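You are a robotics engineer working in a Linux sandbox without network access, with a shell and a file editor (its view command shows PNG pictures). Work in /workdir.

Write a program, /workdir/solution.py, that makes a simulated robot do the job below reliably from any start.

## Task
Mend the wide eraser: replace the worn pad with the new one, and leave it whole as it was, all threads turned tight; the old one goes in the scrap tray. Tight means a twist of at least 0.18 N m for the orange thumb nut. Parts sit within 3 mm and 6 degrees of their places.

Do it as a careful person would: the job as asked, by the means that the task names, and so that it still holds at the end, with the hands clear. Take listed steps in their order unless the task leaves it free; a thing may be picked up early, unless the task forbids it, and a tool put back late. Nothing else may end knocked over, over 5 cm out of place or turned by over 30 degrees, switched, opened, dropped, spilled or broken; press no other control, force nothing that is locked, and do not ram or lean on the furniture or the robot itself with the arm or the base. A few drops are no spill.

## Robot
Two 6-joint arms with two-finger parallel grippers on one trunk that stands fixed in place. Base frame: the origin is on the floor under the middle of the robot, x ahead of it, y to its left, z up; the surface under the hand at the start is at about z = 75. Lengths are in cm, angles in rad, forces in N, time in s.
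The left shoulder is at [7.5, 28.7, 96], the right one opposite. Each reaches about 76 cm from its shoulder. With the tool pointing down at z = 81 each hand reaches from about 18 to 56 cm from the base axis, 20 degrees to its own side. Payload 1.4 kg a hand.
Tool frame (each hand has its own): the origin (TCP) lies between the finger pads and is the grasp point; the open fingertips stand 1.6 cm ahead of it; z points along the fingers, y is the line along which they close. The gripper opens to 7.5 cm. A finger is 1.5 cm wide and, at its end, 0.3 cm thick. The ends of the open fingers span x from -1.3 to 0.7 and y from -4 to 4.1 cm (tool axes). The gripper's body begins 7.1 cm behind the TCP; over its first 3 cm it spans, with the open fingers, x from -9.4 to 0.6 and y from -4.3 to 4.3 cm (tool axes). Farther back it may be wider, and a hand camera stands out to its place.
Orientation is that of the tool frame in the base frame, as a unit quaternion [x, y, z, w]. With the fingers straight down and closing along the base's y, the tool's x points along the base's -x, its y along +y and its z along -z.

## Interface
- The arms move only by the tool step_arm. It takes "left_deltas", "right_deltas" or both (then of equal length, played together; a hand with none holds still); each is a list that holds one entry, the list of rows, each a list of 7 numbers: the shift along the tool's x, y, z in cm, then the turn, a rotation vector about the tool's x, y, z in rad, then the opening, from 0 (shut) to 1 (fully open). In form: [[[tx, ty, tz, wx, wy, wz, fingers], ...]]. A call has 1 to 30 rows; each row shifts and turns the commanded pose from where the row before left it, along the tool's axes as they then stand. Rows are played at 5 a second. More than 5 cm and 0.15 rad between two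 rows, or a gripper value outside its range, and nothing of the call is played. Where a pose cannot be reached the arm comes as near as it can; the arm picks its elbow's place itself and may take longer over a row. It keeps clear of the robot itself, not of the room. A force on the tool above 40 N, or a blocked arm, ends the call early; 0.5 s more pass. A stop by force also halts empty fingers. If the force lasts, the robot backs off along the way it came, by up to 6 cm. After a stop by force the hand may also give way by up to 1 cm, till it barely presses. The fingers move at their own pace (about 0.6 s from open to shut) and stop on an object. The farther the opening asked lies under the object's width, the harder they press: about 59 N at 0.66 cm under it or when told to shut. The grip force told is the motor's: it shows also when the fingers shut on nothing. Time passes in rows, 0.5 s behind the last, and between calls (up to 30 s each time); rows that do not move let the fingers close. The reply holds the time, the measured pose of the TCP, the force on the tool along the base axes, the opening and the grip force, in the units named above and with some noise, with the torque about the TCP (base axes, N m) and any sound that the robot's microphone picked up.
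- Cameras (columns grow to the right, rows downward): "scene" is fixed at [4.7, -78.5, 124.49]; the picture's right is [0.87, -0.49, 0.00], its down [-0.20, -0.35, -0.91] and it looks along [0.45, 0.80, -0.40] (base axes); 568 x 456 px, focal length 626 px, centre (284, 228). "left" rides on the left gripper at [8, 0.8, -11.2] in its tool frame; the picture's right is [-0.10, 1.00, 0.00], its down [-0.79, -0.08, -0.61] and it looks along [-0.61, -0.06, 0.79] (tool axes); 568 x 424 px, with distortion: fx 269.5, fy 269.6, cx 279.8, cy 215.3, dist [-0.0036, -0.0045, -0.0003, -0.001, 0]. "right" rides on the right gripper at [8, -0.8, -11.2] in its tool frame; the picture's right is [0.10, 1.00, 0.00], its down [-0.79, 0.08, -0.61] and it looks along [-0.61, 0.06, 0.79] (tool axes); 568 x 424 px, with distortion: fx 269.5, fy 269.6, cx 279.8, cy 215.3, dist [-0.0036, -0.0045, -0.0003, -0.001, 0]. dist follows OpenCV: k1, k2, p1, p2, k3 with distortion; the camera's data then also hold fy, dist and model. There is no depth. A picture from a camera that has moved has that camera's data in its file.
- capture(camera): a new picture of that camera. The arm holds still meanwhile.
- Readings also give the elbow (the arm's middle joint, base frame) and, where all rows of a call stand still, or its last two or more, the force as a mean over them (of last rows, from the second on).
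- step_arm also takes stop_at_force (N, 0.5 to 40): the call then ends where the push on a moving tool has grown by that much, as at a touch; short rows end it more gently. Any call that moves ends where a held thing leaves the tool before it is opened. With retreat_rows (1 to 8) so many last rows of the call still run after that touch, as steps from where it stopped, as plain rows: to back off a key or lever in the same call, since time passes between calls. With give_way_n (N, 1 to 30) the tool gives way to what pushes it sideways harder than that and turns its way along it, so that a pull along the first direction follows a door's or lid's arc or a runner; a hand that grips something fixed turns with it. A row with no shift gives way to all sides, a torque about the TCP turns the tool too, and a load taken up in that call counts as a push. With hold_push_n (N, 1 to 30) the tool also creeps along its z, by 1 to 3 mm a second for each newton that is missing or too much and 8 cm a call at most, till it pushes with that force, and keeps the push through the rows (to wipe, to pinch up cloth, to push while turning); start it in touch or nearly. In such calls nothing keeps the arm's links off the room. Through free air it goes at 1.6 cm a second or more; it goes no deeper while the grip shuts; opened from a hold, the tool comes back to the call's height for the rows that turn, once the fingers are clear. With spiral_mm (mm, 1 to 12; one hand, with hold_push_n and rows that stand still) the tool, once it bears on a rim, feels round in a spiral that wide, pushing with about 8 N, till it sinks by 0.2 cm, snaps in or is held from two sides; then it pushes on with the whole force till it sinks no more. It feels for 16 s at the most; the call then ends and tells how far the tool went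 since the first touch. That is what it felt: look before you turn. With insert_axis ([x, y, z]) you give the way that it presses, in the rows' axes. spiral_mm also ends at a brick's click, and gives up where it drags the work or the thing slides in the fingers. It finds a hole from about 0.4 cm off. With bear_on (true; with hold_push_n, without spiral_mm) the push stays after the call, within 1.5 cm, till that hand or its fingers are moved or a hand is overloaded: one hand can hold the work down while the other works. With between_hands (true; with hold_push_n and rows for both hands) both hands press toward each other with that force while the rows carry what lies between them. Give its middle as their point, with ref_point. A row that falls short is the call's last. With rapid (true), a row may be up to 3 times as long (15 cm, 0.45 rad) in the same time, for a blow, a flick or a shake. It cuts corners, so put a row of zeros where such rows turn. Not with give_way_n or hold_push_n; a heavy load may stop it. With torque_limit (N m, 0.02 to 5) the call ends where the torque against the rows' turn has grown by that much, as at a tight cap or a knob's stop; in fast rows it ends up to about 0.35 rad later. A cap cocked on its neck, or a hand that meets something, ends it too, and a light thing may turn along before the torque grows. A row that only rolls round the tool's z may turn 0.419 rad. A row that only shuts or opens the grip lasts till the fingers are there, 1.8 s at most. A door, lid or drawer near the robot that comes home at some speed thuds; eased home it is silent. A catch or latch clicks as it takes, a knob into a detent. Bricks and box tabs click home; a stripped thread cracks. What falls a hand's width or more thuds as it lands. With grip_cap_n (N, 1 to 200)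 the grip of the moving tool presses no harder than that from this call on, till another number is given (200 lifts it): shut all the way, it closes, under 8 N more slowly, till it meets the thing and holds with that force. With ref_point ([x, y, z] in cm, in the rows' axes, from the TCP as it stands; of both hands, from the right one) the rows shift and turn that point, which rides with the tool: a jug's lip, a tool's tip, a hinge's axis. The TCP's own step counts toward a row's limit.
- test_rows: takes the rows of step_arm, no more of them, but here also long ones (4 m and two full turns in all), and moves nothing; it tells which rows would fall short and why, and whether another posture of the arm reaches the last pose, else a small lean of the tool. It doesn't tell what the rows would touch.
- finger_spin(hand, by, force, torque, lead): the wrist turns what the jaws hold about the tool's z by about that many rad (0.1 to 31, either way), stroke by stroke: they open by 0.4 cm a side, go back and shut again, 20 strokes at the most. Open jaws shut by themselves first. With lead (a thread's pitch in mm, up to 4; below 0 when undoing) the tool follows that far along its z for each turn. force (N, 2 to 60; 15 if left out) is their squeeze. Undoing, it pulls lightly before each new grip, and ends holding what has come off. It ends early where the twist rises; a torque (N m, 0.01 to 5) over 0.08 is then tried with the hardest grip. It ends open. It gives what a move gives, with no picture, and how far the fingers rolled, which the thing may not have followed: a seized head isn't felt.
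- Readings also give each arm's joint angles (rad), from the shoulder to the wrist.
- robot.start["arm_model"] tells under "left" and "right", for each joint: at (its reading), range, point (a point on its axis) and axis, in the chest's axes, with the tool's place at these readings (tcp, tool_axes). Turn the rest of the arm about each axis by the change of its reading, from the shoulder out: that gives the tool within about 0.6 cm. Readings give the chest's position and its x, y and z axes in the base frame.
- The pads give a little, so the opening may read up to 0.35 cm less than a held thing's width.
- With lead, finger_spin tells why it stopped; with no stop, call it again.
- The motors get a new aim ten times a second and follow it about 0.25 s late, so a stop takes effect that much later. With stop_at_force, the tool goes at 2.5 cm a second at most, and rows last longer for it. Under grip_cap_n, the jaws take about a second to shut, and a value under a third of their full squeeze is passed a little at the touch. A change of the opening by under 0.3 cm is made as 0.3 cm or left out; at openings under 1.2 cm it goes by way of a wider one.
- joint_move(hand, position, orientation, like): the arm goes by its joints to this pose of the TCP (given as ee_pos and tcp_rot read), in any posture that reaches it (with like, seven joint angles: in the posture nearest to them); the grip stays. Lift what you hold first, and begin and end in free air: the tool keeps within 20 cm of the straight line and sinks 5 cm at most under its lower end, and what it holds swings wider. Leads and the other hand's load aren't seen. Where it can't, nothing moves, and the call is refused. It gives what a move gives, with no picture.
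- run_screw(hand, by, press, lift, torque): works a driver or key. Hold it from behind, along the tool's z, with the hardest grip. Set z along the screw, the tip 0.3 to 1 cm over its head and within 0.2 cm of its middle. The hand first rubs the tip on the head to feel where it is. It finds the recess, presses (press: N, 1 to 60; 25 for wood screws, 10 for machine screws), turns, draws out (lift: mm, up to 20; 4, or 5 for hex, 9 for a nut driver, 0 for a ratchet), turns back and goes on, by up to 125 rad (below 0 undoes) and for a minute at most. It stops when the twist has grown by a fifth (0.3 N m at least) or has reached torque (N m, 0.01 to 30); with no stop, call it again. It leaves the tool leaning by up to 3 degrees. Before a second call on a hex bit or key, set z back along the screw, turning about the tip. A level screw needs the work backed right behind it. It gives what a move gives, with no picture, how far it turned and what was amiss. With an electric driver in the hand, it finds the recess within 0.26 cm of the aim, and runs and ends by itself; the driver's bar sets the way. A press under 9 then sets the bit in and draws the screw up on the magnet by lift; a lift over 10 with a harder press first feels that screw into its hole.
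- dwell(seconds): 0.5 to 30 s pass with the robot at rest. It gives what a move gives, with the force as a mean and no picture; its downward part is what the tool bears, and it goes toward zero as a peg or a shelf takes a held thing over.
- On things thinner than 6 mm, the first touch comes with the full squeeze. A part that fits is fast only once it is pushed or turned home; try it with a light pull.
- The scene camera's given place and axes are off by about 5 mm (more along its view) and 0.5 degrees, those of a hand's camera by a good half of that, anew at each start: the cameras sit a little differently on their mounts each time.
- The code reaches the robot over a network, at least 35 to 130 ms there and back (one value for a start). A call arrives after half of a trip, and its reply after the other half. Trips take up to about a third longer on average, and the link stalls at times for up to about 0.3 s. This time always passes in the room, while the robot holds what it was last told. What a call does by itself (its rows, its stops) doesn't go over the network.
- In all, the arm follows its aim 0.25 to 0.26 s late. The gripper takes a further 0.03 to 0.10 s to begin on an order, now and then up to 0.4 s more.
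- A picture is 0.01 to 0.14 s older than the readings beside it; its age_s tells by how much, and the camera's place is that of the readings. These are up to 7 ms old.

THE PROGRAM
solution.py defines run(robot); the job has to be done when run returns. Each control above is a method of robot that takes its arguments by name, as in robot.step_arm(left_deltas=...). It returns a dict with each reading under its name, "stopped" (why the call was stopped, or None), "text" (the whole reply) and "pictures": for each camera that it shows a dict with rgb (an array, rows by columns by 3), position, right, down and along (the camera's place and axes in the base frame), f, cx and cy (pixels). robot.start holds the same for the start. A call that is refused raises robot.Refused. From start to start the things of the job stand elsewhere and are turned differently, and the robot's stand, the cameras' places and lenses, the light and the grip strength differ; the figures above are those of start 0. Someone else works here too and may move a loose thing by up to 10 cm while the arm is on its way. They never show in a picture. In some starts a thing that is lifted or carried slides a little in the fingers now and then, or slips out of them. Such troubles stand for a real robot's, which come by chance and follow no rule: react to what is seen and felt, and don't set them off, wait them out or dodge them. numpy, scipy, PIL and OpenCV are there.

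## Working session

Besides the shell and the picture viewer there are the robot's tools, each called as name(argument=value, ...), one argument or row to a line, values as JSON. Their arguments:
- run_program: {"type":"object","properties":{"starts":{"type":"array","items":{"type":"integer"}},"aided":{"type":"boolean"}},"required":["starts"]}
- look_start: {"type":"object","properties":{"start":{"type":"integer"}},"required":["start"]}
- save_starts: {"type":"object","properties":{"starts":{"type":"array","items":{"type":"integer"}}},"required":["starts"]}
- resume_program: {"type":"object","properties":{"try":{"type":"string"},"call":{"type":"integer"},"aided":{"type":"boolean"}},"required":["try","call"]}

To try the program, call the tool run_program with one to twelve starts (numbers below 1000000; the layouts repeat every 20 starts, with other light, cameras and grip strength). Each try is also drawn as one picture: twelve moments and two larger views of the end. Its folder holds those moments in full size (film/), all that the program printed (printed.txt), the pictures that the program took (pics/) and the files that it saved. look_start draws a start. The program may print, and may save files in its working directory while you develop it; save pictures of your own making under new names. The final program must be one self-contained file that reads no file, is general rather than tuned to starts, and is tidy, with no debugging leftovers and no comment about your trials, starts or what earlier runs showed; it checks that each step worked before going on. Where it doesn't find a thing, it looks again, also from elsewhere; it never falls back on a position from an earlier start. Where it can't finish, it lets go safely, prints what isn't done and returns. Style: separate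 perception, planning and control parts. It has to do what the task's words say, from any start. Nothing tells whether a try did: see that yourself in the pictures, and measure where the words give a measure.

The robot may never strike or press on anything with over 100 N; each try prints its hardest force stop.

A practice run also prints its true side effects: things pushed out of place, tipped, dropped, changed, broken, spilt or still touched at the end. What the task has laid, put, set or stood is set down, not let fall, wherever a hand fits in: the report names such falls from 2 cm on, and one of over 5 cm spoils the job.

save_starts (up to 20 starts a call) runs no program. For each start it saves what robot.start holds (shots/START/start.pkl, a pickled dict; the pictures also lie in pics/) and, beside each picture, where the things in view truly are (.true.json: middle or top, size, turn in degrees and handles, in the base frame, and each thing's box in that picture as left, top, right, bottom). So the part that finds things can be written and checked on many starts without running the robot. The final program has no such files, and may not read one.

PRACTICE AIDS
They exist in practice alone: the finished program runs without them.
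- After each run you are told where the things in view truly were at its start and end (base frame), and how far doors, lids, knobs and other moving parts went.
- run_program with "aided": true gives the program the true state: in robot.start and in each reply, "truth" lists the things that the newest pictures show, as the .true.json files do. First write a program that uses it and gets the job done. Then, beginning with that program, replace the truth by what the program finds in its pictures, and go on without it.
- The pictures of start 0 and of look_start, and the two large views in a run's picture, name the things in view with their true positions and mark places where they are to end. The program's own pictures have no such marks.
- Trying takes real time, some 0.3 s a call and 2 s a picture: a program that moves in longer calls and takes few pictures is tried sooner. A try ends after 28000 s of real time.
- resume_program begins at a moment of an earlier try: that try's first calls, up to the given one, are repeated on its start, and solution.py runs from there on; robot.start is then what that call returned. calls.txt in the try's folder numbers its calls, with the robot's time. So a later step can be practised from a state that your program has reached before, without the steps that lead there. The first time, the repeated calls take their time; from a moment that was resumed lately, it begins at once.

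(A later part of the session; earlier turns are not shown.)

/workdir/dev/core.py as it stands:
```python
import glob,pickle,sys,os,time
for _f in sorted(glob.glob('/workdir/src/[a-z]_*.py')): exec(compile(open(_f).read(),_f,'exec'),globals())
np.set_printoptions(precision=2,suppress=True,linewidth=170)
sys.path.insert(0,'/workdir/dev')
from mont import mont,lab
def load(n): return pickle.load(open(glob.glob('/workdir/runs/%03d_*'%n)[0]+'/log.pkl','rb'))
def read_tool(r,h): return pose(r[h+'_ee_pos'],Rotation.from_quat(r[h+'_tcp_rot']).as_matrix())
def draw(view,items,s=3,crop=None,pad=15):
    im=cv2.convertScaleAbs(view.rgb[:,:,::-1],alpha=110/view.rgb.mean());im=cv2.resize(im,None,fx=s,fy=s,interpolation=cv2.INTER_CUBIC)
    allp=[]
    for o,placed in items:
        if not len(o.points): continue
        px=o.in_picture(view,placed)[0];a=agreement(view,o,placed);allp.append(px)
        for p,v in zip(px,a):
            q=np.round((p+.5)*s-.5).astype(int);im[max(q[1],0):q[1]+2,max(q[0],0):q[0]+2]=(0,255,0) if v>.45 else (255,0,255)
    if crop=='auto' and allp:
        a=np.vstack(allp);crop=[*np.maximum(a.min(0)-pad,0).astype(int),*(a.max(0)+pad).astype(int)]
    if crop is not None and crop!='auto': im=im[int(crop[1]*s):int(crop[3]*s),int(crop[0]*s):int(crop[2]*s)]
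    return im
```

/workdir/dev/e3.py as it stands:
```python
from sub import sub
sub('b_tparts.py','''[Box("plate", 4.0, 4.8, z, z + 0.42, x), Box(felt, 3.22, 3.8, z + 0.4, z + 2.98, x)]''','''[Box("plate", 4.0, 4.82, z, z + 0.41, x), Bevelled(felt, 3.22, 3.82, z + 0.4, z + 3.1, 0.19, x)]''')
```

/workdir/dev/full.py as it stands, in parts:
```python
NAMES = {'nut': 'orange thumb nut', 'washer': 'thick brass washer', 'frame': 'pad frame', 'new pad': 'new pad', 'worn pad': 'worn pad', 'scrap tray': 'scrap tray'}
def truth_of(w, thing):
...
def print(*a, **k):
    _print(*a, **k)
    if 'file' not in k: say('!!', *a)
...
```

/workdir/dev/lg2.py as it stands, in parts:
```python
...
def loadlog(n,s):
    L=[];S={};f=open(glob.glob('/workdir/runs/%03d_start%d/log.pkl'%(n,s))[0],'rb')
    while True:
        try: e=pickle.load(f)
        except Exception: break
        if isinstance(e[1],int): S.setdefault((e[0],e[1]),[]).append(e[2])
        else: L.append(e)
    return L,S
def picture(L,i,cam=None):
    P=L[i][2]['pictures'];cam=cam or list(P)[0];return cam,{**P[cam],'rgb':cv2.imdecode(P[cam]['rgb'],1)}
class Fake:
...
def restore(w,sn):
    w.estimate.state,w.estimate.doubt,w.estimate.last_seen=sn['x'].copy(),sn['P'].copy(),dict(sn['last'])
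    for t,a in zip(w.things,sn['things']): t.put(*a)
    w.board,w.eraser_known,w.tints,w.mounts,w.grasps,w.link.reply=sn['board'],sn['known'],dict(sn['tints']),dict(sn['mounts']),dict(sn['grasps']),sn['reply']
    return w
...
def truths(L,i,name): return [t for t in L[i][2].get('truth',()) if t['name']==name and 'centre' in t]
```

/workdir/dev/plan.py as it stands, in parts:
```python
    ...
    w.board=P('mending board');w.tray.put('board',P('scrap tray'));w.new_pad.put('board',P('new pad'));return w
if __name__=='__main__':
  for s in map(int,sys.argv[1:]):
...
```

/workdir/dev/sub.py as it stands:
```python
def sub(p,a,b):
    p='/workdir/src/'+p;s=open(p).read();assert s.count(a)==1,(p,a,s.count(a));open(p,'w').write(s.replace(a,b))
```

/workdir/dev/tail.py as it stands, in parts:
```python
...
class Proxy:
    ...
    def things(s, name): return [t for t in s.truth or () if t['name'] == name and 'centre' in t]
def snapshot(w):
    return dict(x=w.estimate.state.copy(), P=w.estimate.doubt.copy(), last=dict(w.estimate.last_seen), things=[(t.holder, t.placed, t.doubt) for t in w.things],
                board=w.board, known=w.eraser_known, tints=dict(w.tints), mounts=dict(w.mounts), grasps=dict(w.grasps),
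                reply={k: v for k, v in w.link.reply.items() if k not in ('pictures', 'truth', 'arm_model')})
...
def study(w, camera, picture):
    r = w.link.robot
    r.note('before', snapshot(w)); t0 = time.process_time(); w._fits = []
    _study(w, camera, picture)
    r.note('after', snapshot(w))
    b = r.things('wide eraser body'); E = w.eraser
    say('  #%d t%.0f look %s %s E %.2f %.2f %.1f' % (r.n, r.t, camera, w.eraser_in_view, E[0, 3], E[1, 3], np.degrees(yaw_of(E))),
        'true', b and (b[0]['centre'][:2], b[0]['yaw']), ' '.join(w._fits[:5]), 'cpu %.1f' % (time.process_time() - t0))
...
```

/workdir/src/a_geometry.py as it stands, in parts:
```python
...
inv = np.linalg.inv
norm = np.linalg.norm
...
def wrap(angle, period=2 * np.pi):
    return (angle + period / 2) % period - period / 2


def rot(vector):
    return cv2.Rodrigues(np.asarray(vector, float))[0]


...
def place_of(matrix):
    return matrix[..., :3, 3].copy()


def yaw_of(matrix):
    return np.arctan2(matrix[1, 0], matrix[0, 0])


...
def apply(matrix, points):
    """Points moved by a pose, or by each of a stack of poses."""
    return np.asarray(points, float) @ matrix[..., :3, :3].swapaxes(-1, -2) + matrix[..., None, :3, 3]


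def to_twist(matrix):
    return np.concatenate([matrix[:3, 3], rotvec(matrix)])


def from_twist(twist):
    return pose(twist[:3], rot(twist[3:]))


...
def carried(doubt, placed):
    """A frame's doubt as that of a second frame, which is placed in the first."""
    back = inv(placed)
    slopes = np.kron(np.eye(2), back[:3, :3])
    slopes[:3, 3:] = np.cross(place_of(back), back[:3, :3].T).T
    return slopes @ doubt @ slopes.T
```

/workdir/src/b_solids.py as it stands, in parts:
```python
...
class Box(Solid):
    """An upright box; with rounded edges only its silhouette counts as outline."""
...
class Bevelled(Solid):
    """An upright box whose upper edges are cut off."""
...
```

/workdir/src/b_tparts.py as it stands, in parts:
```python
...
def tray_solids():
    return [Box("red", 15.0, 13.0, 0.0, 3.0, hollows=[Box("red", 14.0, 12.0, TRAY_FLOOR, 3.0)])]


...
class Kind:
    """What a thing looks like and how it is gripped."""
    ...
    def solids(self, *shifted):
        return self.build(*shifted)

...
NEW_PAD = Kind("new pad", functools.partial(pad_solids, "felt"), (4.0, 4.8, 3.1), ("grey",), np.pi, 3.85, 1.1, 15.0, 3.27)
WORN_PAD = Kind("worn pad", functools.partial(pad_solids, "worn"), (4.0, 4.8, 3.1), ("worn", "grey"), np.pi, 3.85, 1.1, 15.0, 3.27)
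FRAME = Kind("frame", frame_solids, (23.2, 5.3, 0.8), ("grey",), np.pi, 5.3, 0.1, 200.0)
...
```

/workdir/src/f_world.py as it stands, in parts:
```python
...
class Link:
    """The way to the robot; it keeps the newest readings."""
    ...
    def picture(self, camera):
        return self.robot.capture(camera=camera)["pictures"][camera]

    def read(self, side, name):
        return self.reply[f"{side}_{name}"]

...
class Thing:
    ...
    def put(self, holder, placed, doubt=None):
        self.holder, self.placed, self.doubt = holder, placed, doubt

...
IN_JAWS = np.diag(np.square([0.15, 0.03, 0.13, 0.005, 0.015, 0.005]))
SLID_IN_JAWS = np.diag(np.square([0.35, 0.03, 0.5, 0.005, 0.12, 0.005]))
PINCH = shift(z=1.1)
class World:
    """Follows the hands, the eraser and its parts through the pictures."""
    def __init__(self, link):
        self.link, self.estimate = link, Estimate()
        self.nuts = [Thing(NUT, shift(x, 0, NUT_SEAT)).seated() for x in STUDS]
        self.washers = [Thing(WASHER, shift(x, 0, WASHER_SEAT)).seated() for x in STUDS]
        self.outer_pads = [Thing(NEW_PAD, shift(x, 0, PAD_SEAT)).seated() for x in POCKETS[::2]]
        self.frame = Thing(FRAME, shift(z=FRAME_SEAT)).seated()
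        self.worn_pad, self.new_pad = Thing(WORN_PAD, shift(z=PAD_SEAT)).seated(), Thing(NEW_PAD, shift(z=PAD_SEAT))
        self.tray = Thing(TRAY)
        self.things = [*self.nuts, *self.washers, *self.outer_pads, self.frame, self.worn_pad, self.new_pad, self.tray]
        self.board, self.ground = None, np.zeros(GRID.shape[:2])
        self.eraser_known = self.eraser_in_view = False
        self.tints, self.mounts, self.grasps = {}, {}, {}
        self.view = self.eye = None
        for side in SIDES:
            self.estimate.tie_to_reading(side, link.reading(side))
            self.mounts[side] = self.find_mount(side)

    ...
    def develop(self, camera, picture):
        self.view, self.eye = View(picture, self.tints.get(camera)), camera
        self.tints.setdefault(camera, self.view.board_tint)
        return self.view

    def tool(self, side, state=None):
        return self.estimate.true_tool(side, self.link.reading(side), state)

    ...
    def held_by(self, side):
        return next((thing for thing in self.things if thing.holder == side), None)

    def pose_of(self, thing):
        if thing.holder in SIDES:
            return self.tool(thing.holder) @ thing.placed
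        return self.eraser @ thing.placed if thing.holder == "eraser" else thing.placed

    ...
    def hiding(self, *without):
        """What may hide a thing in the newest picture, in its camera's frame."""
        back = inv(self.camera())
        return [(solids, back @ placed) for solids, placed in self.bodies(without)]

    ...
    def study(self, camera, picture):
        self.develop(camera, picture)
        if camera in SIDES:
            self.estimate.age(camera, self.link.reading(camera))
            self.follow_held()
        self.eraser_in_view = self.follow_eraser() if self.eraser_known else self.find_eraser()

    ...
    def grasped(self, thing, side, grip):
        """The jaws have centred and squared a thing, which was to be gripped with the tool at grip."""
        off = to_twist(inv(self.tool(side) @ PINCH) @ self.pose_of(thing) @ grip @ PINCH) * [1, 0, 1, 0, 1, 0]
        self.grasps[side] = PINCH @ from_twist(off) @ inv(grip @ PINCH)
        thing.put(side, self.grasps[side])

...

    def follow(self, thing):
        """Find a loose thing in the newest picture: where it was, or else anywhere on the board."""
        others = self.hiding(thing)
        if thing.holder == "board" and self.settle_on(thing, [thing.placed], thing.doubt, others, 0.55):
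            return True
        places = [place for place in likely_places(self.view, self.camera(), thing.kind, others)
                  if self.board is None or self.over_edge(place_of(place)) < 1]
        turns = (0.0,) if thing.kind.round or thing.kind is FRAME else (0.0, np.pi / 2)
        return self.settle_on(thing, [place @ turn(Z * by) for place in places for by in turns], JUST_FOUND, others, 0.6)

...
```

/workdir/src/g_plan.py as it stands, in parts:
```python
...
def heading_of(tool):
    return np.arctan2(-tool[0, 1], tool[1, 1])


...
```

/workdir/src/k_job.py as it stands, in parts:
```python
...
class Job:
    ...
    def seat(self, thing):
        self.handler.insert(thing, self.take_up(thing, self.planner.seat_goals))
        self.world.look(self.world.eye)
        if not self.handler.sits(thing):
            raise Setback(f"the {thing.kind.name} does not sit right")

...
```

View /workdir/v/a.png

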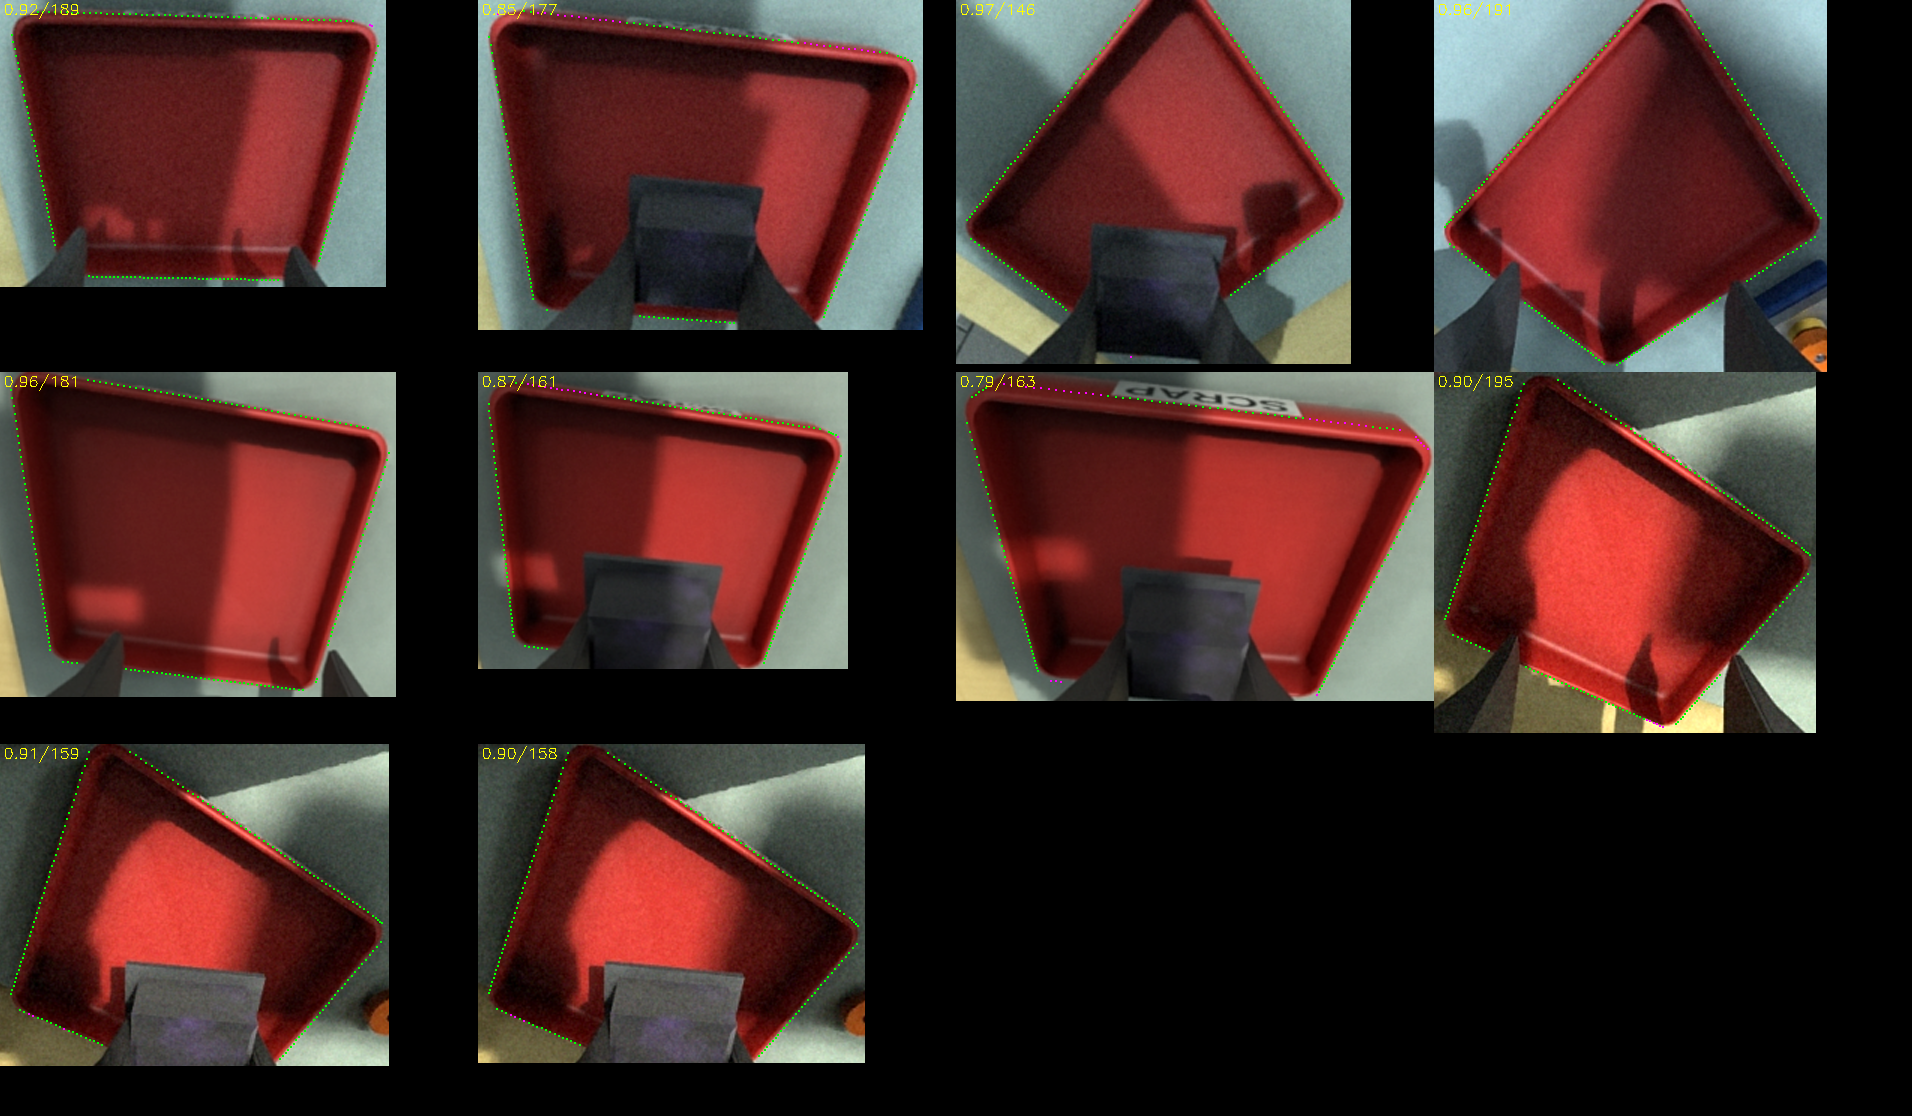

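```bash
cd /workdir/dev; cat > e4.py <<'E'
from sub import sub
sub('b_tparts.py','''[Box("red", 15.0, 13.0, 0.0, 3.0, hollows=''','''[Box("red", 15.1, 13.0, 0.0, 3.0, rounding=0.35, hollows=''')
s=open('/workdir/src/f_world.py').read()
a=s.index('        self.grasps[side] = PINCH');b=s.index('    def follow(self, thing)')
s=s[:a]+'''        grasp = PINCH @ from_twist(off) @ inv(grip @ PINCH)
        thing.put(side, grasp, carried(IN_JAWS, inv(PINCH) @ grasp))

    def follow_held(self):
        """Refine how a thing lies in the fingers; only a clearly better fit tells that it has slid."""
        thing, mount = self.held_by(self.eye), self.mounts[self.eye]
        if thing is None:
            return
        down = np.append(self.tool(self.eye)[2, :3] * [1, 0, 1], np.zeros(3))
        firm, slid = (thing.doubt + carried(doubt, inv(PINCH) @ thing.placed)
                      for doubt in (IN_JAWS / 50, SLID_IN_JAWS + 0.5 ** 2 * np.outer(down, down)))
        guess, others = inv(mount) @ thing.placed, self.hiding(thing)
        fit = best_fit(self.view, thing.kind.solids(), guess, firm, others, tries=0)
        wider = best_fit(self.view, thing.kind.solids(), guess, slid, others, 0.7, 12) if fit.score < 0.7 else fit
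        if wider.score > max(fit.score + 0.13, 0.55) and wider.merit > fit.merit:
            fit = wider
        if fit.score > 0.42:
            thing.placed, thing.doubt = mount @ fit.placed, fit.doubt

'''+s[b:]
s=s.replace('SLID_IN_JAWS = np.diag(np.square([0.35, 0.03, 0.5, 0.005, 0.12, 0.005]))','SLID_IN_JAWS = np.diag(np.square([0.15, 0.03, 0.1, 0.005, 0.08, 0.005]))')
s=s.replace('self.tints, self.mounts, self.grasps = {}, {}, {}','self.tints, self.mounts = {}, {}')
open('/workdir/src/f_world.py','w').write(s)
E
./py e4.py
sed -i 's/, grasps=dict(w.grasps)//' tail.py
python3 - <<'E'
s=open('/workdir/dev/lg2.py').read()
s=s.replace("w.mounts,w.grasps,w.link.reply=","w.mounts,w.link.reply=").replace("dict(sn['mounts']),dict(sn['grasps']),","dict(sn['mounts']),")
open('/workdir/dev/lg2.py','w').write(s)
E
cat > hr.py <<'E'
from lg2 import *
NAMES = {'nut': ['orange thumb nut'], 'washer': ['thick brass washer'], 'frame': ['pad frame'], 'new pad': ['new pad'], 'worn pad': ['worn pad']}
_bf=best_fit;SC=[]
def best_fit(*a,**k):
    f=_bf(*a,**k);SC.append('%.2f/%d'%(f.score,f.support));return f
import core;core.best_fit=best_fit
def relerr(w,t,L,i):
    T=[x for n in NAMES[t.kind.name] for x in truths(L,i,n)];b=truths(L,i,'wide eraser body')
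    if not T or not b: return None
    P=w.pose_of(t);p=place_of(P);x=min(T,key=lambda x:norm(np.array(x['centre'][:2])-p[:2]))
    c=apply(P,(0,0,t.kind.size[2]/2))[0];y=np.radians(b[0]['yaw']);y=yaw_of(w.eraser)+wrap(y-yaw_of(w.eraser),np.pi)
    e=np.array([*(c[:2]-place_of(w.eraser)[:2]-(np.array(x['centre'][:2])-b[0]['centre'][:2])),c[2]-x['centre'][2]])
    e[:2]=e[:2]@rot(Z*heading_of(w.tool(t.holder)))[:2,:2]
    return e
n=int(sys.argv[1]);V='-v' in sys.argv;ALL={}
for s in map(int,[a for a in sys.argv[2:] if a!='-v']):
    L,S=loadlog(n,s);w=World(Link(Fake(L)));cur=None
    for i in sorted(k[1] for k in S if k[0]=='after'):
        if i>=len(L) or L[i][0]!='capture': continue
        cam,P=picture(L,i);restore(w,S[('after',i)][0]);t=w.held_by(cam)
        if t is None: cur=None;continue
        old=relerr(w,t,L,i);oldp=t.placed
        if cur is None or cur[0] is not t:
            g=S[('before',i)][0]['things'][w.things.index(t)][1];cur=(t,g,carried(IN_JAWS,inv(PINCH)@g))
            if V: print('--',s,t.kind.name)
        t.placed,t.doubt=cur[1:];w.develop(cam,P);SC.clear();w.follow_held();step=to_twist(t.placed@inv(cur[1]));cur=(t,t.placed,t.doubt);new=relerr(w,t,L,i)
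        if V: print(i,old,new,SC,place_of(t.placed),'%.2f'%to_twist(t.placed)[4])
        if new is not None and not(s==0 and i>330): ALL.setdefault(t.kind.name,[]).append([*old,*new])
for k,a in ALL.items():
    a=np.array(a);print(k,len(a),'mean',a.mean(0),'sd',a.std(0),'max',np.abs(a).max(0))
E
time ./py hr.py 16 0 1 3 9 14 16; ./py hr.py 16 0 -v | tail -75 | head -50
```

```text
nut 45 mean [ 0.01 -0.    0.01  0.02 -0.    0.  ] sd [0.07 0.08 0.06 0.07 0.08 0.06] max [0.18 0.22 0.17 0.18 0.23 0.16]
washer 39 mean [ 0.03  0.01  0.    0.05  0.01 -0.02] sd [0.07 0.09 0.07 0.06 0.09 0.06] max [0.19 0.3  0.17 0.18 0.31 0.19]
frame 21 mean [0.03 0.01 0.08 0.03 0.01 0.07] sd [0.03 0.06 0.06 0.03 0.06 0.06] max [0.08 0.18 0.22 0.08 0.18 0.2 ]
worn pad 69 mean [ 0.06 -0.09  0.05  0.02 -0.09  0.14] sd [0.17 0.1  0.09 0.14 0.1  0.11] max [0.39 0.29 0.28 0.29 0.28 0.44]
new pad 34 mean [-0.06  0.06  0.19  0.1   0.02  0.01] sd [0.16 0.07 0.21 0.05 0.05 0.06] max [0.43 0.2  0.56 0.18 0.1  0.2 ]
232 [ 0.   -0.12  0.07] [ 0.01 -0.12  0.05] ['0.68/222', '0.69/222'] [0.07 0.03 1.71] 0.00
234 [-0.   -0.02  0.17] [ 0.   -0.01  0.16] ['0.74/260'] [0.07 0.03 1.7 ] -0.00
-- 0 worn pad
250 [-0.05  0.06  0.06] [-0.    0.06  0.02] ['0.51/62', '0.58/54'] [0.09 0.01 2.59] 0.00
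252 [ 0.02 -0.03 -0.05] [ 0.01 -0.03 -0.07] ['0.54/81', '0.57/81'] [0.03 0.01 2.63] -0.00
254 [-0.24 -0.    0.07] [-0.26 -0.    0.14] ['0.77/96'] [-0.01  0.02  2.65] 0.00
257 [-0.24 -0.05  0.01] [-0.27 -0.05  0.07] ['0.43/84', '0.43/84'] [-0.    0.02  2.66] 0.00
260 [-0.1  -0.12  0.04] [-0.13 -0.13  0.1 ] ['0.35/84', '0.41/82'] [-0.    0.02  2.66] 0.00
264 [-0.16 -0.01  0.08] [-0.18 -0.    0.14] ['0.76/96'] [-0.03  0.02  2.68] 0.00
-- 0 new pad
281 [ 0.1  -0.06 -0.02] [ 0.12 -0.07 -0.03] ['0.79/72'] [0.82 0.   2.64] -2.82
283 [ 0.11 -0.07  0.09] [ 0.13 -0.07  0.08] ['0.81/72'] [0.81 0.   2.64] -2.82
286 [0.06 0.   0.  ] [ 0.08 -0.01 -0.01] ['0.75/76'] [ 0.8  -0.    2.66] -2.82
288 [ 0.09 -0.02  0.06] [ 0.13 -0.03  0.01] ['0.68/76', '0.75/75'] [ 0.79 -0.    2.66] -2.82
290 [ 0.07 -0.01  0.03] [ 0.12 -0.03 -0.01] ['0.73/75'] [ 0.79 -0.    2.65] -2.82
292 [-0.02  0.01  0.08] [ 0.16 -0.02  0.02] ['0.64/48', '0.65/49'] [ 0.79 -0.    2.66] -2.82
294 [0.09 0.04 0.01] [ 0.18  0.01 -0.01] ['0.68/42', '0.71/42'] [0.79 0.   2.66] -2.82
296 [ 0.11 -0.01  0.12] [ 0.11 -0.03  0.06] ['0.65/40', '0.64/40'] [0.8  0.   2.66] -2.82
298 [-0.03 -0.    0.47] [ 0.18 -0.05 -0.  ] ['0.64/31', '0.67/34'] [0.79 0.   2.66] -2.82
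300 [-0.19  0.1   0.56] [0.09 0.04 0.  ] ['0.61/33', '0.64/35'] [0.79 0.   2.67] -2.82
302 [-0.06 -0.03  0.47] [ 0.1  -0.06  0.06] ['0.73/42'] [0.8  0.   2.65] -2.82
304 [-0.34  0.09  0.27] [ 0.05 -0.   -0.  ] ['0.66/37', '0.69/41'] [ 0.8  -0.    2.64] -2.82
306 [-0.18  0.06  0.18] [ 0.08 -0.04 -0.2 ] ['0.63/47', '0.63/48'] [ 0.81 -0.    2.64] -2.82
308 [-0.24  0.1   0.34] [ 0.08 -0.02 -0.03] ['0.65/39', '0.65/39'] [ 0.8  -0.    2.65] -2.82
310 [-0.17  0.07  0.23] [ 0.07 -0.01  0.03] ['0.69/47', '0.70/47'] [0.81 0.   2.64] -2.82
312 [-0.33  0.2   0.34] [0.05 0.08 0.02] ['0.61/55', '0.63/56'] [0.81 0.   2.64] -2.82
314 [-0.24  0.14  0.46] [0.07 0.03 0.11] ['0.58/39', '0.64/39'] [0.81 0.   2.64] -2.82
316 [-0.26  0.14  0.41] [ 0.11  0.01 -0.01] ['0.61/37', '0.63/36'] [0.81 0.   2.64] -2.82
318 [-0.18  0.1   0.39] [0.1  0.02 0.01] ['0.69/31', '0.77/36'] [0.81 0.   2.64] -2.82
320 [-0.43  0.15  0.35] [0.08 0.01 0.08] ['0.65/33', '0.65/33'] [0.81 0.   2.64] -2.82
322 [-0.19  0.12  0.42] [0.1  0.06 0.02] ['0.62/43', '0.66/48'] [0.8  0.01 2.64] -2.81
324 [-0.17  0.2   0.44] [0.12 0.1  0.02] ['0.66/38', '0.66/38'] [0.8  0.01 2.64] -2.82
326 [-0.16  0.08  0.48] [0.1  0.03 0.04] ['0.66/41', '0.68/42'] [0.8  0.01 2.64] -2.81
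328 [-0.08  0.11  0.32] [ 0.18  0.06 -0.06] ['0.69/39', '0.73/39'] [0.8  0.01 2.63] -2.82
330 [0.09 0.1  0.26] [ 0.12  0.02 -0.03] ['0.69/42', '0.71/40'] [0.8  0.01 2.63] -2.82
332 [-0.38  0.16  0.71] [ 0.11  0.03 -0.04] ['0.73/29'] [0.81 0.01 2.64] -2.82
334 [-0.5   0.24  0.57] [ 0.11  0.09 -0.01] ['0.64/46', '0.64/48'] [0.81 0.01 2.63] -2.82
336 [-0.38  0.21  0.74] [0.08 0.03 0.  ] ['0.63/47', '0.64/48'] [0.81 0.01 2.62] -2.82
338 [-0.36  0.21  0.61] [ 0.11  0.04 -0.1 ] ['0.68/39', '0.68/39'] [0.81 0.01 2.62] -2.82
340 [-0.57  0.27  0.8 ] [ 0.09  0.08 -0.03] ['0.72/47'] [0.83 0.01 2.61] -2.82
342 [-0.45  0.23  0.59] [0.11 0.04 0.06] ['0.64/54', '0.65/54'] [0.83 0.   2.6 ] -2.82
344 [-0.37  0.17  0.45] [0.14 0.01 0.02] ['0.62/40', '0.68/40'] [0.82 0.01 2.62] -2.82
346 [-0.57  0.22  0.55] [0.07 0.04 0.03] ['0.59/37', '0.63/38'] [0.82 0.   2.61] -2.81
348 [-0.41  0.21  0.35] [ 0.11  0.07 -0.03] ['0.68/39', '0.70/38'] [0.82 0.   2.62] -2.82
350 [-0.5   0.09  0.56] [ 0.12 -0.09  0.06] ['0.62/37', '0.66/37'] [0.82 0.   2.62] -2.81
352 [-0.61  0.17  0.6 ] [ 0.03 -0.01  0.05] ['0.62/34', '0.66/34'] [0.81 0.   2.61] -2.82
354 [-0.53  0.15  0.52] [ 0.12 -0.02  0.02] ['0.65/33', '0.67/33'] [0.82 0.   2.61] -2.81
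356 [-0.55  0.08  0.16] [ 0.13 -0.06 -0.04] ['0.67/35', '0.70/35'] [0.82 0.   2.61] -2.81
358 [-0.81  0.27  0.64] [ 0.07  0.05 -0.  ] ['0.53/38', '0.59/38'] [0.81 0.   2.6 ] -2.81
360 [-0.84  0.21  0.86] [ 0.09 -0.04  0.07] ['0.76/39'] [0.82 0.   2.59] -2.81
real	0m27.072s
user	0m26.875s
sys	0m0.188s
```

```bash
cd /workdir/dev; ./py hr.py 16 3 -v | awk '/new pad/{f=1} f' | cut -c1-150; grep -n "TWIST\|pressed" ../runs/016_start3/log.txt | head -70
```

```text
-- 3 new pad
258 [ 0.03  0.09 -0.04] [0.02 0.09 0.02] ['0.71/84'] [ 0.12 -0.01  2.59] 0.00
260 [0.01 0.09 0.1 ] [0.01 0.09 0.14] ['0.61/84', '0.61/84'] [ 0.12 -0.01  2.59] 0.00
262 [ 0.06  0.06 -0.05] [0.04 0.06 0.02] ['0.77/82'] [ 0.12 -0.01  2.59] 0.00
264 [ 0.03 -0.   -0.05] [-0.    0.    0.04] ['0.75/81'] [ 0.11 -0.01  2.59] 0.00
266 [ 0.06  0.04 -0.11] [ 0.02  0.05 -0.02] ['0.72/82'] [ 0.11 -0.01  2.59] 0.00
268 [ 0.12  0.08 -0.07] [ 0.15  0.06 -0.04] ['0.59/81', '0.60/81'] [ 0.12 -0.01  2.59] 0.00
270 [ 0.12  0.06 -0.03] [0.14 0.05 0.01] ['0.58/81', '0.59/81'] [ 0.13 -0.    2.58] 0.00
272 [ 0.12  0.02 -0.09] [ 0.13  0.01 -0.05] ['0.51/81', '0.51/81'] [ 0.13 -0.    2.57] 0.00
274 [ 0.06  0.07 -0.02] [ 0.07  0.06 -0.01] ['0.76/63'] [ 0.13 -0.    2.56] 0.00
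-- 3 frame
285 [0.03 0.01 0.09] [0.03 0.01 0.09] ['0.78/254'] [ 0.07 -0.01  1.62] -0.00
287 [0.08 0.09 0.09] [0.08 0.1  0.09] ['0.82/253'] [ 0.07 -0.01  1.61] -0.00
289 [0.03 0.08 0.1 ] [0.03 0.08 0.11] ['0.73/221'] [ 0.07 -0.01  1.62] -0.00
291 [0.02 0.04 0.11] [0.02 0.04 0.12] ['0.76/216'] [ 0.06 -0.01  1.62] -0.00
293 [0.01 0.05 0.03] [0.01 0.06 0.04] ['0.78/231'] [ 0.06 -0.02  1.62] 0.00
295 [ 0.06  0.02 -0.01] [0.05 0.01 0.  ] ['0.78/234'] [ 0.06 -0.01  1.63] -0.00
297 [0.07 0.03 0.09] [0.06 0.03 0.09] ['0.78/234'] [ 0.06 -0.02  1.63] -0.00
299 [0.07 0.07 0.05] [0.07 0.06 0.06] ['0.76/233'] [ 0.06 -0.01  1.63] -0.00
302 [-0.01  0.03  0.07] [0.   0.02 0.08] ['0.77/92'] [ 0.07 -0.01  1.63] -0.00
-- 3 washer
315 [ 0.02  0.03 -0.07] [ 0.02  0.03 -0.07] ['0.82/43'] [-0.03 -0.02  1.81] -2.22
317 [-0.03 -0.03  0.01] [ 0.01 -0.04 -0.04] ['0.85/43'] [-0.02 -0.02  1.81] -2.22
319 [ 0.02  0.   -0.02] [ 0.04 -0.01 -0.06] ['0.84/43'] [-0.01 -0.02  1.81] -2.22
321 [ 0.07 -0.01 -0.01] [ 0.1  -0.02 -0.05] ['0.84/43'] [-0.01 -0.02  1.82] -2.22
323 [-0.01  0.04 -0.06] [ 0.02  0.02 -0.11] ['0.84/43'] [-0.02 -0.02  1.82] -2.22
325 [0.02 0.04 0.04] [ 0.05  0.03 -0.01] ['0.84/43'] [-0.02 -0.02  1.82] -2.22
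327 [ 0.   -0.07 -0.04] [ 0.04 -0.08 -0.1 ] ['0.84/43'] [-0.02 -0.02  1.82] 2.22
329 [-0.04  0.04  0.02] [-0.    0.03 -0.04] ['0.85/43'] [-0.02 -0.02  1.82] 2.22
332 [-0.05 -0.04 -0.01] [-0.01 -0.04 -0.07] ['0.86/34'] [-0.03 -0.02  1.82] 2.22
-- 3 nut
345 [ 0.05  0.03 -0.06] [ 0.05  0.03 -0.06] ['0.96/45'] [ 0.16 -0.01  2.01] 2.22
347 [-0.03  0.01 -0.02] [-0.02  0.   -0.02] ['0.96/45'] [ 0.16 -0.01  2.01] 2.22
349 [ 0.05 -0.03 -0.04] [ 0.06 -0.04 -0.05] ['0.94/46'] [ 0.16 -0.01  2.02] 2.22
351 [ 0.02  0.02 -0.04] [ 0.03  0.01 -0.05] ['0.93/46'] [ 0.15 -0.01  2.02] 2.22
353 [ 0.06  0.02 -0.01] [ 0.07  0.02 -0.03] ['0.94/46'] [ 0.15 -0.01  2.02] 2.21
355 [-0.03  0.02 -0.03] [-0.02  0.02 -0.05] ['0.93/46'] [ 0.15 -0.01  2.02] 2.21
357 [-0.    0.03  0.05] [0.01 0.02 0.03] ['0.93/46'] [ 0.15 -0.01  2.02] 2.21
359 [ 0.   -0.02  0.02] [ 0.02 -0.02  0.  ] ['0.94/46'] [ 0.15 -0.01  2.02] 2.21
361 [ 0.03  0.02 -0.02] [ 0.04  0.02 -0.03] ['0.94/46'] [ 0.15 -0.01  2.02] 2.21
363 [0.01 0.05 0.  ] [ 0.03  0.05 -0.02] ['0.94/46'] [ 0.14 -0.01  2.02] 2.21
365 [ 0.03 -0.03  0.  ] [ 0.04 -0.03 -0.02] ['0.94/46'] [ 0.14 -0.01  2.02] 2.21
367 [ 0.02  0.03 -0.04] [ 0.04  0.02 -0.06] ['0.93/46'] [ 0.15 -0.01  2.02] 2.21
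369 [ 0.05 -0.05 -0.02] [ 0.07 -0.06 -0.04] ['0.93/46'] [ 0.14 -0.01  2.02] 2.21
371 [ 0.02 -0.04  0.03] [ 0.04 -0.04  0.02] ['0.93/46'] [ 0.14 -0.01  2.02] 2.21
373 [ 0.03 -0.04  0.  ] [ 0.05 -0.05 -0.02] ['0.92/46'] [ 0.14 -0.01  2.02] 2.21
375 [ 0.04 -0.05 -0.01] [ 0.06 -0.05 -0.04] ['0.92/46'] [ 0.14 -0.01  2.02] 2.21
377 [-0.01  0.03  0.06] [0.01 0.02 0.03] ['0.92/46'] [ 0.14 -0.01  2.02] 2.21
380 [-0.03 -0.04  0.04] [ 0.01 -0.04 -0.01] ['0.87/47'] [ 0.15 -0.01  2.01] 2.21
nut 24 mean [ 0.03  0.01 -0.    0.04  0.01 -0.01] sd [0.04 0.05 0.05 0.03 0.05 0.06] max [0.11 0.12 0.17 0.1  0.12 0.16]
washer 15 mean [ 0.02  0.03 -0.01  0.04  0.02 -0.05] sd [0.06 0.06 0.05 0.05 0.06 0.05] max [0.15 0.15 0.14 0.17 0.15 0.11]
frame 12 mean [0.03 0.04 0.09 0.03 0.04 0.09] sd [0.03 0.03 0.04 0.03 0.03 0.04] max [0.08 0.09 0.15 0.08 0.1  0.15]
worn pad 3 mean [-0.01 -0.08  0.03  0.   -0.08  0.06] sd [0.03 0.05 0.02 0.03 0.05 0.01] max [0.05 0.14 0.07 0.04 0.15 0.07]
new pad 9 mean [ 0.07  0.06 -0.04  0.06  0.05  0.01] sd [0.04 0.03 0.06 0.06 0.03 0.05] max [0.12 0.09 0.11 0.15 0.09 0.14]
25:   pressed -1.32->-0.32 twist -0.110 T -0.08 F 17
88:   pressed -2.42->-1.42 twist -0.115 T -0.07 F 14
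343:   pressed 1.59->1.37 twist 0.076 T 0.07 F 18
344:   pressed 1.37->1.15 twist 0.154 T 0.02 F 17
345:   pressed 1.15->0.93 twist 0.095 T 0.05 F 17
346:   pressed 0.93->0.71 twist 0.129 T 0.09 F 17
347:   pressed 0.71->0.49 twist 0.133 T 0.05 F 18
348:   pressed 0.49->0.27 twist 0.104 T 0.08 F 17
349:   pressed 0.27->0.05 twist 0.117 T 0.03 F 18
350:   pressed 0.05->-0.17 twist 0.094 T 0.08 F 18
351:   pressed -0.17->-0.39 twist 0.105 T 0.00 F 18
352:   pressed -0.39->-0.61 twist 0.104 T 0.03 F 20
353:   pressed -0.61->-0.83 twist 0.114 T 0.06 F 19
354:   pressed -0.83->-1.05 twist 0.122 T 0.02 F 19
355:   pressed -1.05->-1.27 twist 0.104 T 0.04 F 17
356:   pressed -1.27->-1.49 twist 0.074 T 0.06 F 19
357:   pressed -1.49->-1.71 twist 0.059 T 0.04 F 18
358:   pressed -1.71->-1.93 twist 0.101 T 0.02 F 20
359:   pressed -1.93->-2.15 twist 0.033 T -0.01 F 18
360:   pressed -2.15->-2.37 twist 0.091 T -0.01 F 20
361:   pressed -2.37->-2.41 twist 0.080 T 0.04 F 18
363:   pressed 1.59->1.37 twist 0.148 T 0.08 F 18
364:   pressed 1.37->1.15 twist 0.178 T 0.03 F 18
365:   pressed 1.15->0.93 twist 0.177 T 0.06 F 18
366:   pressed 0.93->0.71 twist 0.159 T 0.04 F 18
367:   pressed 0.71->0.49 twist 0.188 T 0.02 F 20
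368:   pressed 0.49->0.27 twist 0.167 T 0.05 F 19
369:   pressed 0.27->0.05 twist 0.114 T 0.09 F 19
370:   pressed 0.05->-0.17 twist 0.123 T 0.07 F 18
371:   pressed -0.17->-0.39 twist 0.145 T 0.04 F 21
372:   pressed -0.39->-0.61 twist 0.146 T 0.09 F 19
373:   pressed -0.61->-0.83 twist 0.241 T 0.12 F 20
374:   pressed -0.83->-1.05 twist 0.299 T 0.22 F 20
375:   pressed -1.05->-1.27 twist 0.402 T 0.35 F 19
376:   pressed -1.27->-1.49 twist 0.557 T 0.42 F 19
377:   pressed -1.49->-1.71 twist 0.480 T 0.36 F 20
378:   pressed -1.71->-1.93 twist 0.472 T 0.35 F 20
379:   pressed -1.93->-2.15 twist 0.483 T 0.50 F 20
380:   pressed -2.15->-2.37 twist 0.524 T 0.40 F 17
381:   pressed -2.37->-2.41 twist 0.513 T 0.29 F 19
384:   pressed 1.59->1.37 twist 0.519 T 0.34 F 18
385:   pressed 1.37->1.15 twist 0.503 T 0.48 F 17
386:   pressed 1.15->0.93 twist 0.462 T 0.47 F 18
387:   pressed 0.93->0.71 twist 0.524 T 0.42 F 18
388:   pressed 0.71->0.49 twist 0.524 T 0.43 F 18
389:   pressed 0.49->0.27 twist 0.485 T 0.45 F 18
390:   pressed 0.27->0.05 twist 0.454 T 0.40 F 18
391:   pressed 0.05->-0.17 twist 0.438 T 0.43 F 17
392:   pressed -0.17->-0.39 twist 0.511 T 0.39 F 16
393:   pressed -0.39->-0.61 twist 0.466 T 0.37 F 18
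394:   pressed -0.61->-0.83 twist 0.386 T 0.31 F 16
395:   pressed -0.83->-1.05 twist 0.398 T 0.36 F 17
396:   pressed -1.05->-1.27 twist 0.407 T 0.31 F 17
397:   pressed -1.27->-1.49 twist 0.313 T 0.31 F 18
398:   pressed -1.49->-1.71 twist 0.358 T 0.35 F 17
399:   pressed -1.71->-1.93 twist 0.464 T 0.36 F 19
400:   pressed -1.93->-2.15 twist 0.349 T 0.39 F 20
401:   pressed -2.15->-2.37 twist 0.299 T 0.40 F 19
402:   pressed -2.37->-2.41 twist 0.324 T 0.33 F 19
```

```bash
cd /workdir/dev; cat > hr.py <<'E'
from lg2 import *
NAMES = {'nut': ['orange thumb nut'], 'washer': ['thick brass washer'], 'frame': ['pad frame'], 'new pad': ['new pad'], 'worn pad': ['worn pad']}
_bf=best_fit;SC=[]
def best_fit(*a,**k):
    f=_bf(*a,**k);SC.append('%.2f/%d'%(f.score,f.support));return f
import core;core.best_fit=best_fit
def relerr(w,t,L,i):
    T=[x for n in NAMES[t.kind.name] for x in truths(L,i,n)];b=truths(L,i,'wide eraser body')
    if not T or not b: return None
    P=w.pose_of(t);p=place_of(P);x=min(T,key=lambda x:norm(np.array(x['centre'][:2])-p[:2]))
    c=apply(P,(0,0,t.kind.size[2]/2))[0];y=np.radians(b[0]['yaw']);y=yaw_of(w.eraser)+wrap(y-yaw_of(w.eraser),np.pi)
    e=np.array([*(c[:2]-place_of(w.eraser)[:2]-(np.array(x['centre'][:2])-b[0]['centre'][:2])),c[2]-x['centre'][2]])
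    e[:2]=e[:2]@rot(Z*heading_of(w.tool(t.holder)))[:2,:2]
    return e
def replay(n,starts,V=False,only=None,hook=None):
  ALL={}
  for s in starts:
    L,S=loadlog(n,s);w=World(Link(Fake(L)));cur=None
    for i in sorted(k[1] for k in S if k[0]=='after'):
        if i>=len(L) or L[i][0]!='capture': continue
        cam=list(L[i][2]['pictures'])[0];restore(w,S[('after',i)][0]);t=w.held_by(cam)
        if t is None or (only and t.kind.name not in only): cur=None;continue
        cam,P=picture(L,i);old=relerr(w,t,L,i);B=S[('before',i)][0];restore(w,B)
        if cur is None or cur[0] is not t:
            g=t.placed;t.doubt=carried(IN_JAWS,inv(PINCH)@g)
            if V: print('--',s,t.kind.name)
        else:
            t.placed,t.doubt=cur[1:3];w.estimate.restore(cur[3]);w.estimate.doubt[34:,34:]+=np.diag(np.maximum(np.diag(B['P']-prevP)[34:],0))
        prevP=S[('after',i)][0]['P'];SC.clear();w.study(cam,P);cur=(t,t.placed,t.doubt,copy.deepcopy(w.estimate));new=relerr(w,t,L,i)
        rel=place_of(inv(w.eraser)@w.pose_of(t));near=norm(rel[:2]-t.seat[:2,3])<1
        if V: print(i,old,new,SC,rel)
        if hook: hook(w,t,i,s)
        if new is not None and near and not(n==16 and s==0 and i>330): ALL.setdefault(t.kind.name,[]).append([*old,*new])
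  for k,a in ALL.items():
    a=np.array(a);print(k,len(a),'mean',a.mean(0),'sd',a.std(0),'max',np.abs(a).max(0))
if __name__=='__main__':
    replay(int(sys.argv[1]),[int(a) for a in sys.argv[2:] if a.isdigit()],'-v' in sys.argv,[a for a in sys.argv[2:] if a in NAMES])
E
time ./py hr.py 16 0 1 3 9 14 16; ./py hr.py 16 3 0 -v "new pad"| head -32
```

```text
nut 34 mean [ 0.01 -0.01  0.02  0.03 -0.   -0.02] sd [0.05 0.07 0.05 0.06 0.07 0.06] max [0.12 0.18 0.09 0.12 0.18 0.11]
washer 25 mean [ 0.03  0.01 -0.01  0.04  0.01 -0.06] sd [0.06 0.06 0.04 0.06 0.06 0.05] max [0.13 0.13 0.09 0.13 0.13 0.15]
frame 15 mean [ 0.02 -0.    0.06  0.   -0.    0.03] sd [0.03 0.07 0.05 0.03 0.07 0.05] max [0.07 0.18 0.15 0.06 0.19 0.11]
worn pad 8 mean [ 0.   -0.03  0.06 -0.03 -0.03  0.09] sd [0.05 0.04 0.09 0.05 0.04 0.17] max [0.11 0.08 0.26 0.16 0.08 0.41]
new pad 30 mean [-0.07  0.07  0.21  0.08  0.02 -0.03] sd [0.16 0.06 0.21 0.05 0.04 0.05] max [0.43 0.2  0.56 0.19 0.11 0.23]
-- 3 new pad
258 [ 0.03  0.09 -0.04] [0.02 0.09 0.02] ['0.71/84', '0.83/82'] [24.92  2.66  0.07]
260 [0.01 0.09 0.1 ] [0.01 0.09 0.14] ['0.61/84', '0.61/85', '0.79/111'] [24.86  2.89  1.19]
262 [ 0.06  0.06 -0.05] [ 0.03  0.06 -0.01] ['0.77/82', '0.62/331'] [0.11 0.28 6.74]
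264 [ 0.03 -0.   -0.05] [-0.01  0.    0.01] ['0.76/80', '0.62/320'] [0.   0.09 6.56]
266 [ 0.06  0.04 -0.11] [ 0.01  0.05 -0.05] ['0.72/81', '0.60/305'] [-0.03  0.05  6.3 ]
268 [ 0.12  0.08 -0.07] [ 0.12  0.06 -0.07] ['0.58/81', '0.60/81', '0.62/289'] [-0.02 -0.04  3.28]
270 [ 0.12  0.06 -0.03] [ 0.13  0.06 -0.02] ['0.58/81', '0.59/81', '0.60/262'] [-0.03 -0.04  3.13]
272 [ 0.12  0.02 -0.09] [ 0.12  0.01 -0.08] ['0.51/81', '0.51/81', '0.59/258'] [0.04 0.13 3.07]
274 [ 0.06  0.07 -0.02] [ 0.07  0.07 -0.05] ['0.76/63', '0.61/236'] [-0.07 -0.08  2.3 ]
-- 0 new pad
281 [ 0.1  -0.06 -0.02] [ 0.12 -0.07 -0.03] ['0.79/72', '0.00/0'] [-32.27  -3.99   0.02]
283 [ 0.11 -0.07  0.09] [ 0.13 -0.07  0.08] ['0.81/72', '0.00/0'] [-32.3   -4.19   1.23]
286 [0.06 0.   0.  ] [ 0.05 -0.02 -0.01] ['0.77/74', '0.61/251'] [-0.2  -0.19  6.44]
288 [ 0.09 -0.02  0.06] [ 0.13 -0.02  0.02] ['0.68/76', '0.75/75', '0.59/225'] [0.04 0.11 6.77]
290 [ 0.07 -0.01  0.03] [ 0.11 -0.02 -0.02] ['0.72/76', '0.66/232'] [0.02 0.   6.43]
292 [-0.02  0.01  0.08] [ 0.16 -0.01 -0.02] ['0.63/49', '0.64/55', '0.65/241'] [0.06 0.01 3.33]
294 [0.09 0.04 0.01] [ 0.16  0.01 -0.05] ['0.69/42', '0.70/42', '0.69/247'] [0.16 0.02 2.9 ]
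296 [ 0.11 -0.01  0.12] [ 0.09 -0.02  0.02] ['0.55/39', '0.55/39', '0.67/232'] [ 0.07 -0.11  2.87]
298 [-0.03 -0.    0.47] [ 0.19 -0.05 -0.05] ['0.65/29', '0.68/33', '0.64/238'] [ 0.21 -0.02  2.3 ]
300 [-0.19  0.1   0.56] [ 0.11  0.05 -0.06] ['0.62/33', '0.65/34', '0.63/243'] [ 0.12 -0.02  2.59]
302 [-0.06 -0.03  0.47] [ 0.11 -0.05  0.01] ['0.72/43', '0.72/253'] [0.18 0.13 2.66]
304 [-0.34  0.09  0.27] [ 0.03  0.   -0.05] ['0.66/35', '0.69/41', '0.66/245'] [ 0.1 -0.   2.3]
306 [-0.18  0.06  0.18] [ 0.08 -0.03 -0.23] ['0.66/39', '0.68/38', '0.63/231'] [ 0.42 -0.19  2.82]
308 [-0.24  0.1   0.34] [ 0.03 -0.01 -0.06] ['0.65/39', '0.65/39', '0.64/231'] [ 0.59 -0.07  2.49]
310 [-0.17  0.07  0.23] [ 0.07 -0.    0.  ] ['0.73/54', '0.64/219'] [ 0.62 -0.06  3.15]
312 [-0.33  0.2   0.34] [0.03 0.09 0.  ] ['0.60/55', '0.67/48', '0.58/220'] [ 0.56 -0.17  3.45]
314 [-0.24  0.14  0.46] [0.07 0.04 0.11] ['0.58/40', '0.64/39', '0.59/221'] [ 0.43 -0.1   2.96]
316 [-0.26  0.14  0.41] [ 0.08  0.02 -0.04] ['0.61/37', '0.63/36', '0.64/233'] [ 0.23 -0.1   2.61]
318 [-0.18  0.1   0.39] [ 0.08  0.03 -0.03] ['0.70/30', '0.79/34', '0.65/254'] [0.14 0.03 2.22]
320 [-0.43  0.15  0.35] [0.03 0.02 0.04] ['0.64/33', '0.65/33', '0.62/242'] [-0.02 -0.06  2.49]
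322 [-0.19  0.12  0.42] [ 0.06  0.07 -0.01] ['0.63/41', '0.67/41', '0.65/241'] [0.37 0.03 2.84]
real	0m52.816s
user	0m52.597s
sys	0m0.191s
```

```bash
cd /workdir/dev; cat > hp.py <<'E'
from hr import *
import core
for p in ([3.2,3.8,3.1,.2,4,4.8,.4],[3.2,3.77,3.1,.2,4,4.78,.4],[3.22,3.8,3.05,.19,4,4.8,.41]):
    l,wd,h,b,pl,pw,ph=p
    def mk(felt,x=0.,z=0.): return [Box('plate',pl,pw,z,z+ph,x),Bevelled(felt,l,wd,z+.4,z+h,b,x)]
    object.__setattr__(NEW_PAD,'build',functools.partial(mk,'felt'));Kind.solids.cache_clear()
    print(p)
    for s in (0,3): replay(16,[s],only=['new pad'])
E
./py hp.py
```

```text
[3.2, 3.8, 3.1, 0.2, 4, 4.8, 0.4]
new pad 23 mean [-0.12  0.07  0.29  0.09  0.02 -0.04] sd [0.15 0.07 0.17 0.05 0.04 0.06] max [0.43 0.2  0.56 0.22 0.11 0.23]
new pad 7 mean [ 0.08  0.05 -0.06 -0.01  0.05  0.04] sd [0.04 0.03 0.03 0.03 0.02 0.02] max [0.12 0.08 0.11 0.05 0.07 0.06]
[3.2, 3.77, 3.1, 0.2, 4, 4.78, 0.4]
new pad 23 mean [-0.12  0.07  0.29  0.05  0.02 -0.03] sd [0.15 0.07 0.17 0.05 0.04 0.05] max [0.43 0.2  0.56 0.18 0.12 0.21]
new pad 7 mean [ 0.08  0.05 -0.06  0.02  0.05  0.03] sd [0.04 0.03 0.03 0.05 0.03 0.03] max [0.12 0.08 0.11 0.08 0.07 0.08]
[3.22, 3.8, 3.05, 0.19, 4, 4.8, 0.41]
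new pad 23 mean [-0.12  0.07  0.29  0.05  0.02 -0.01] sd [0.15 0.07 0.17 0.05 0.04 0.06] max [0.43 0.2  0.56 0.13 0.12 0.21]
new pad 7 mean [ 0.08  0.05 -0.06 -0.01  0.05  0.03] sd [0.04 0.03 0.03 0.03 0.03 0.03] max [0.12 0.08 0.11 0.06 0.08 0.08]
```

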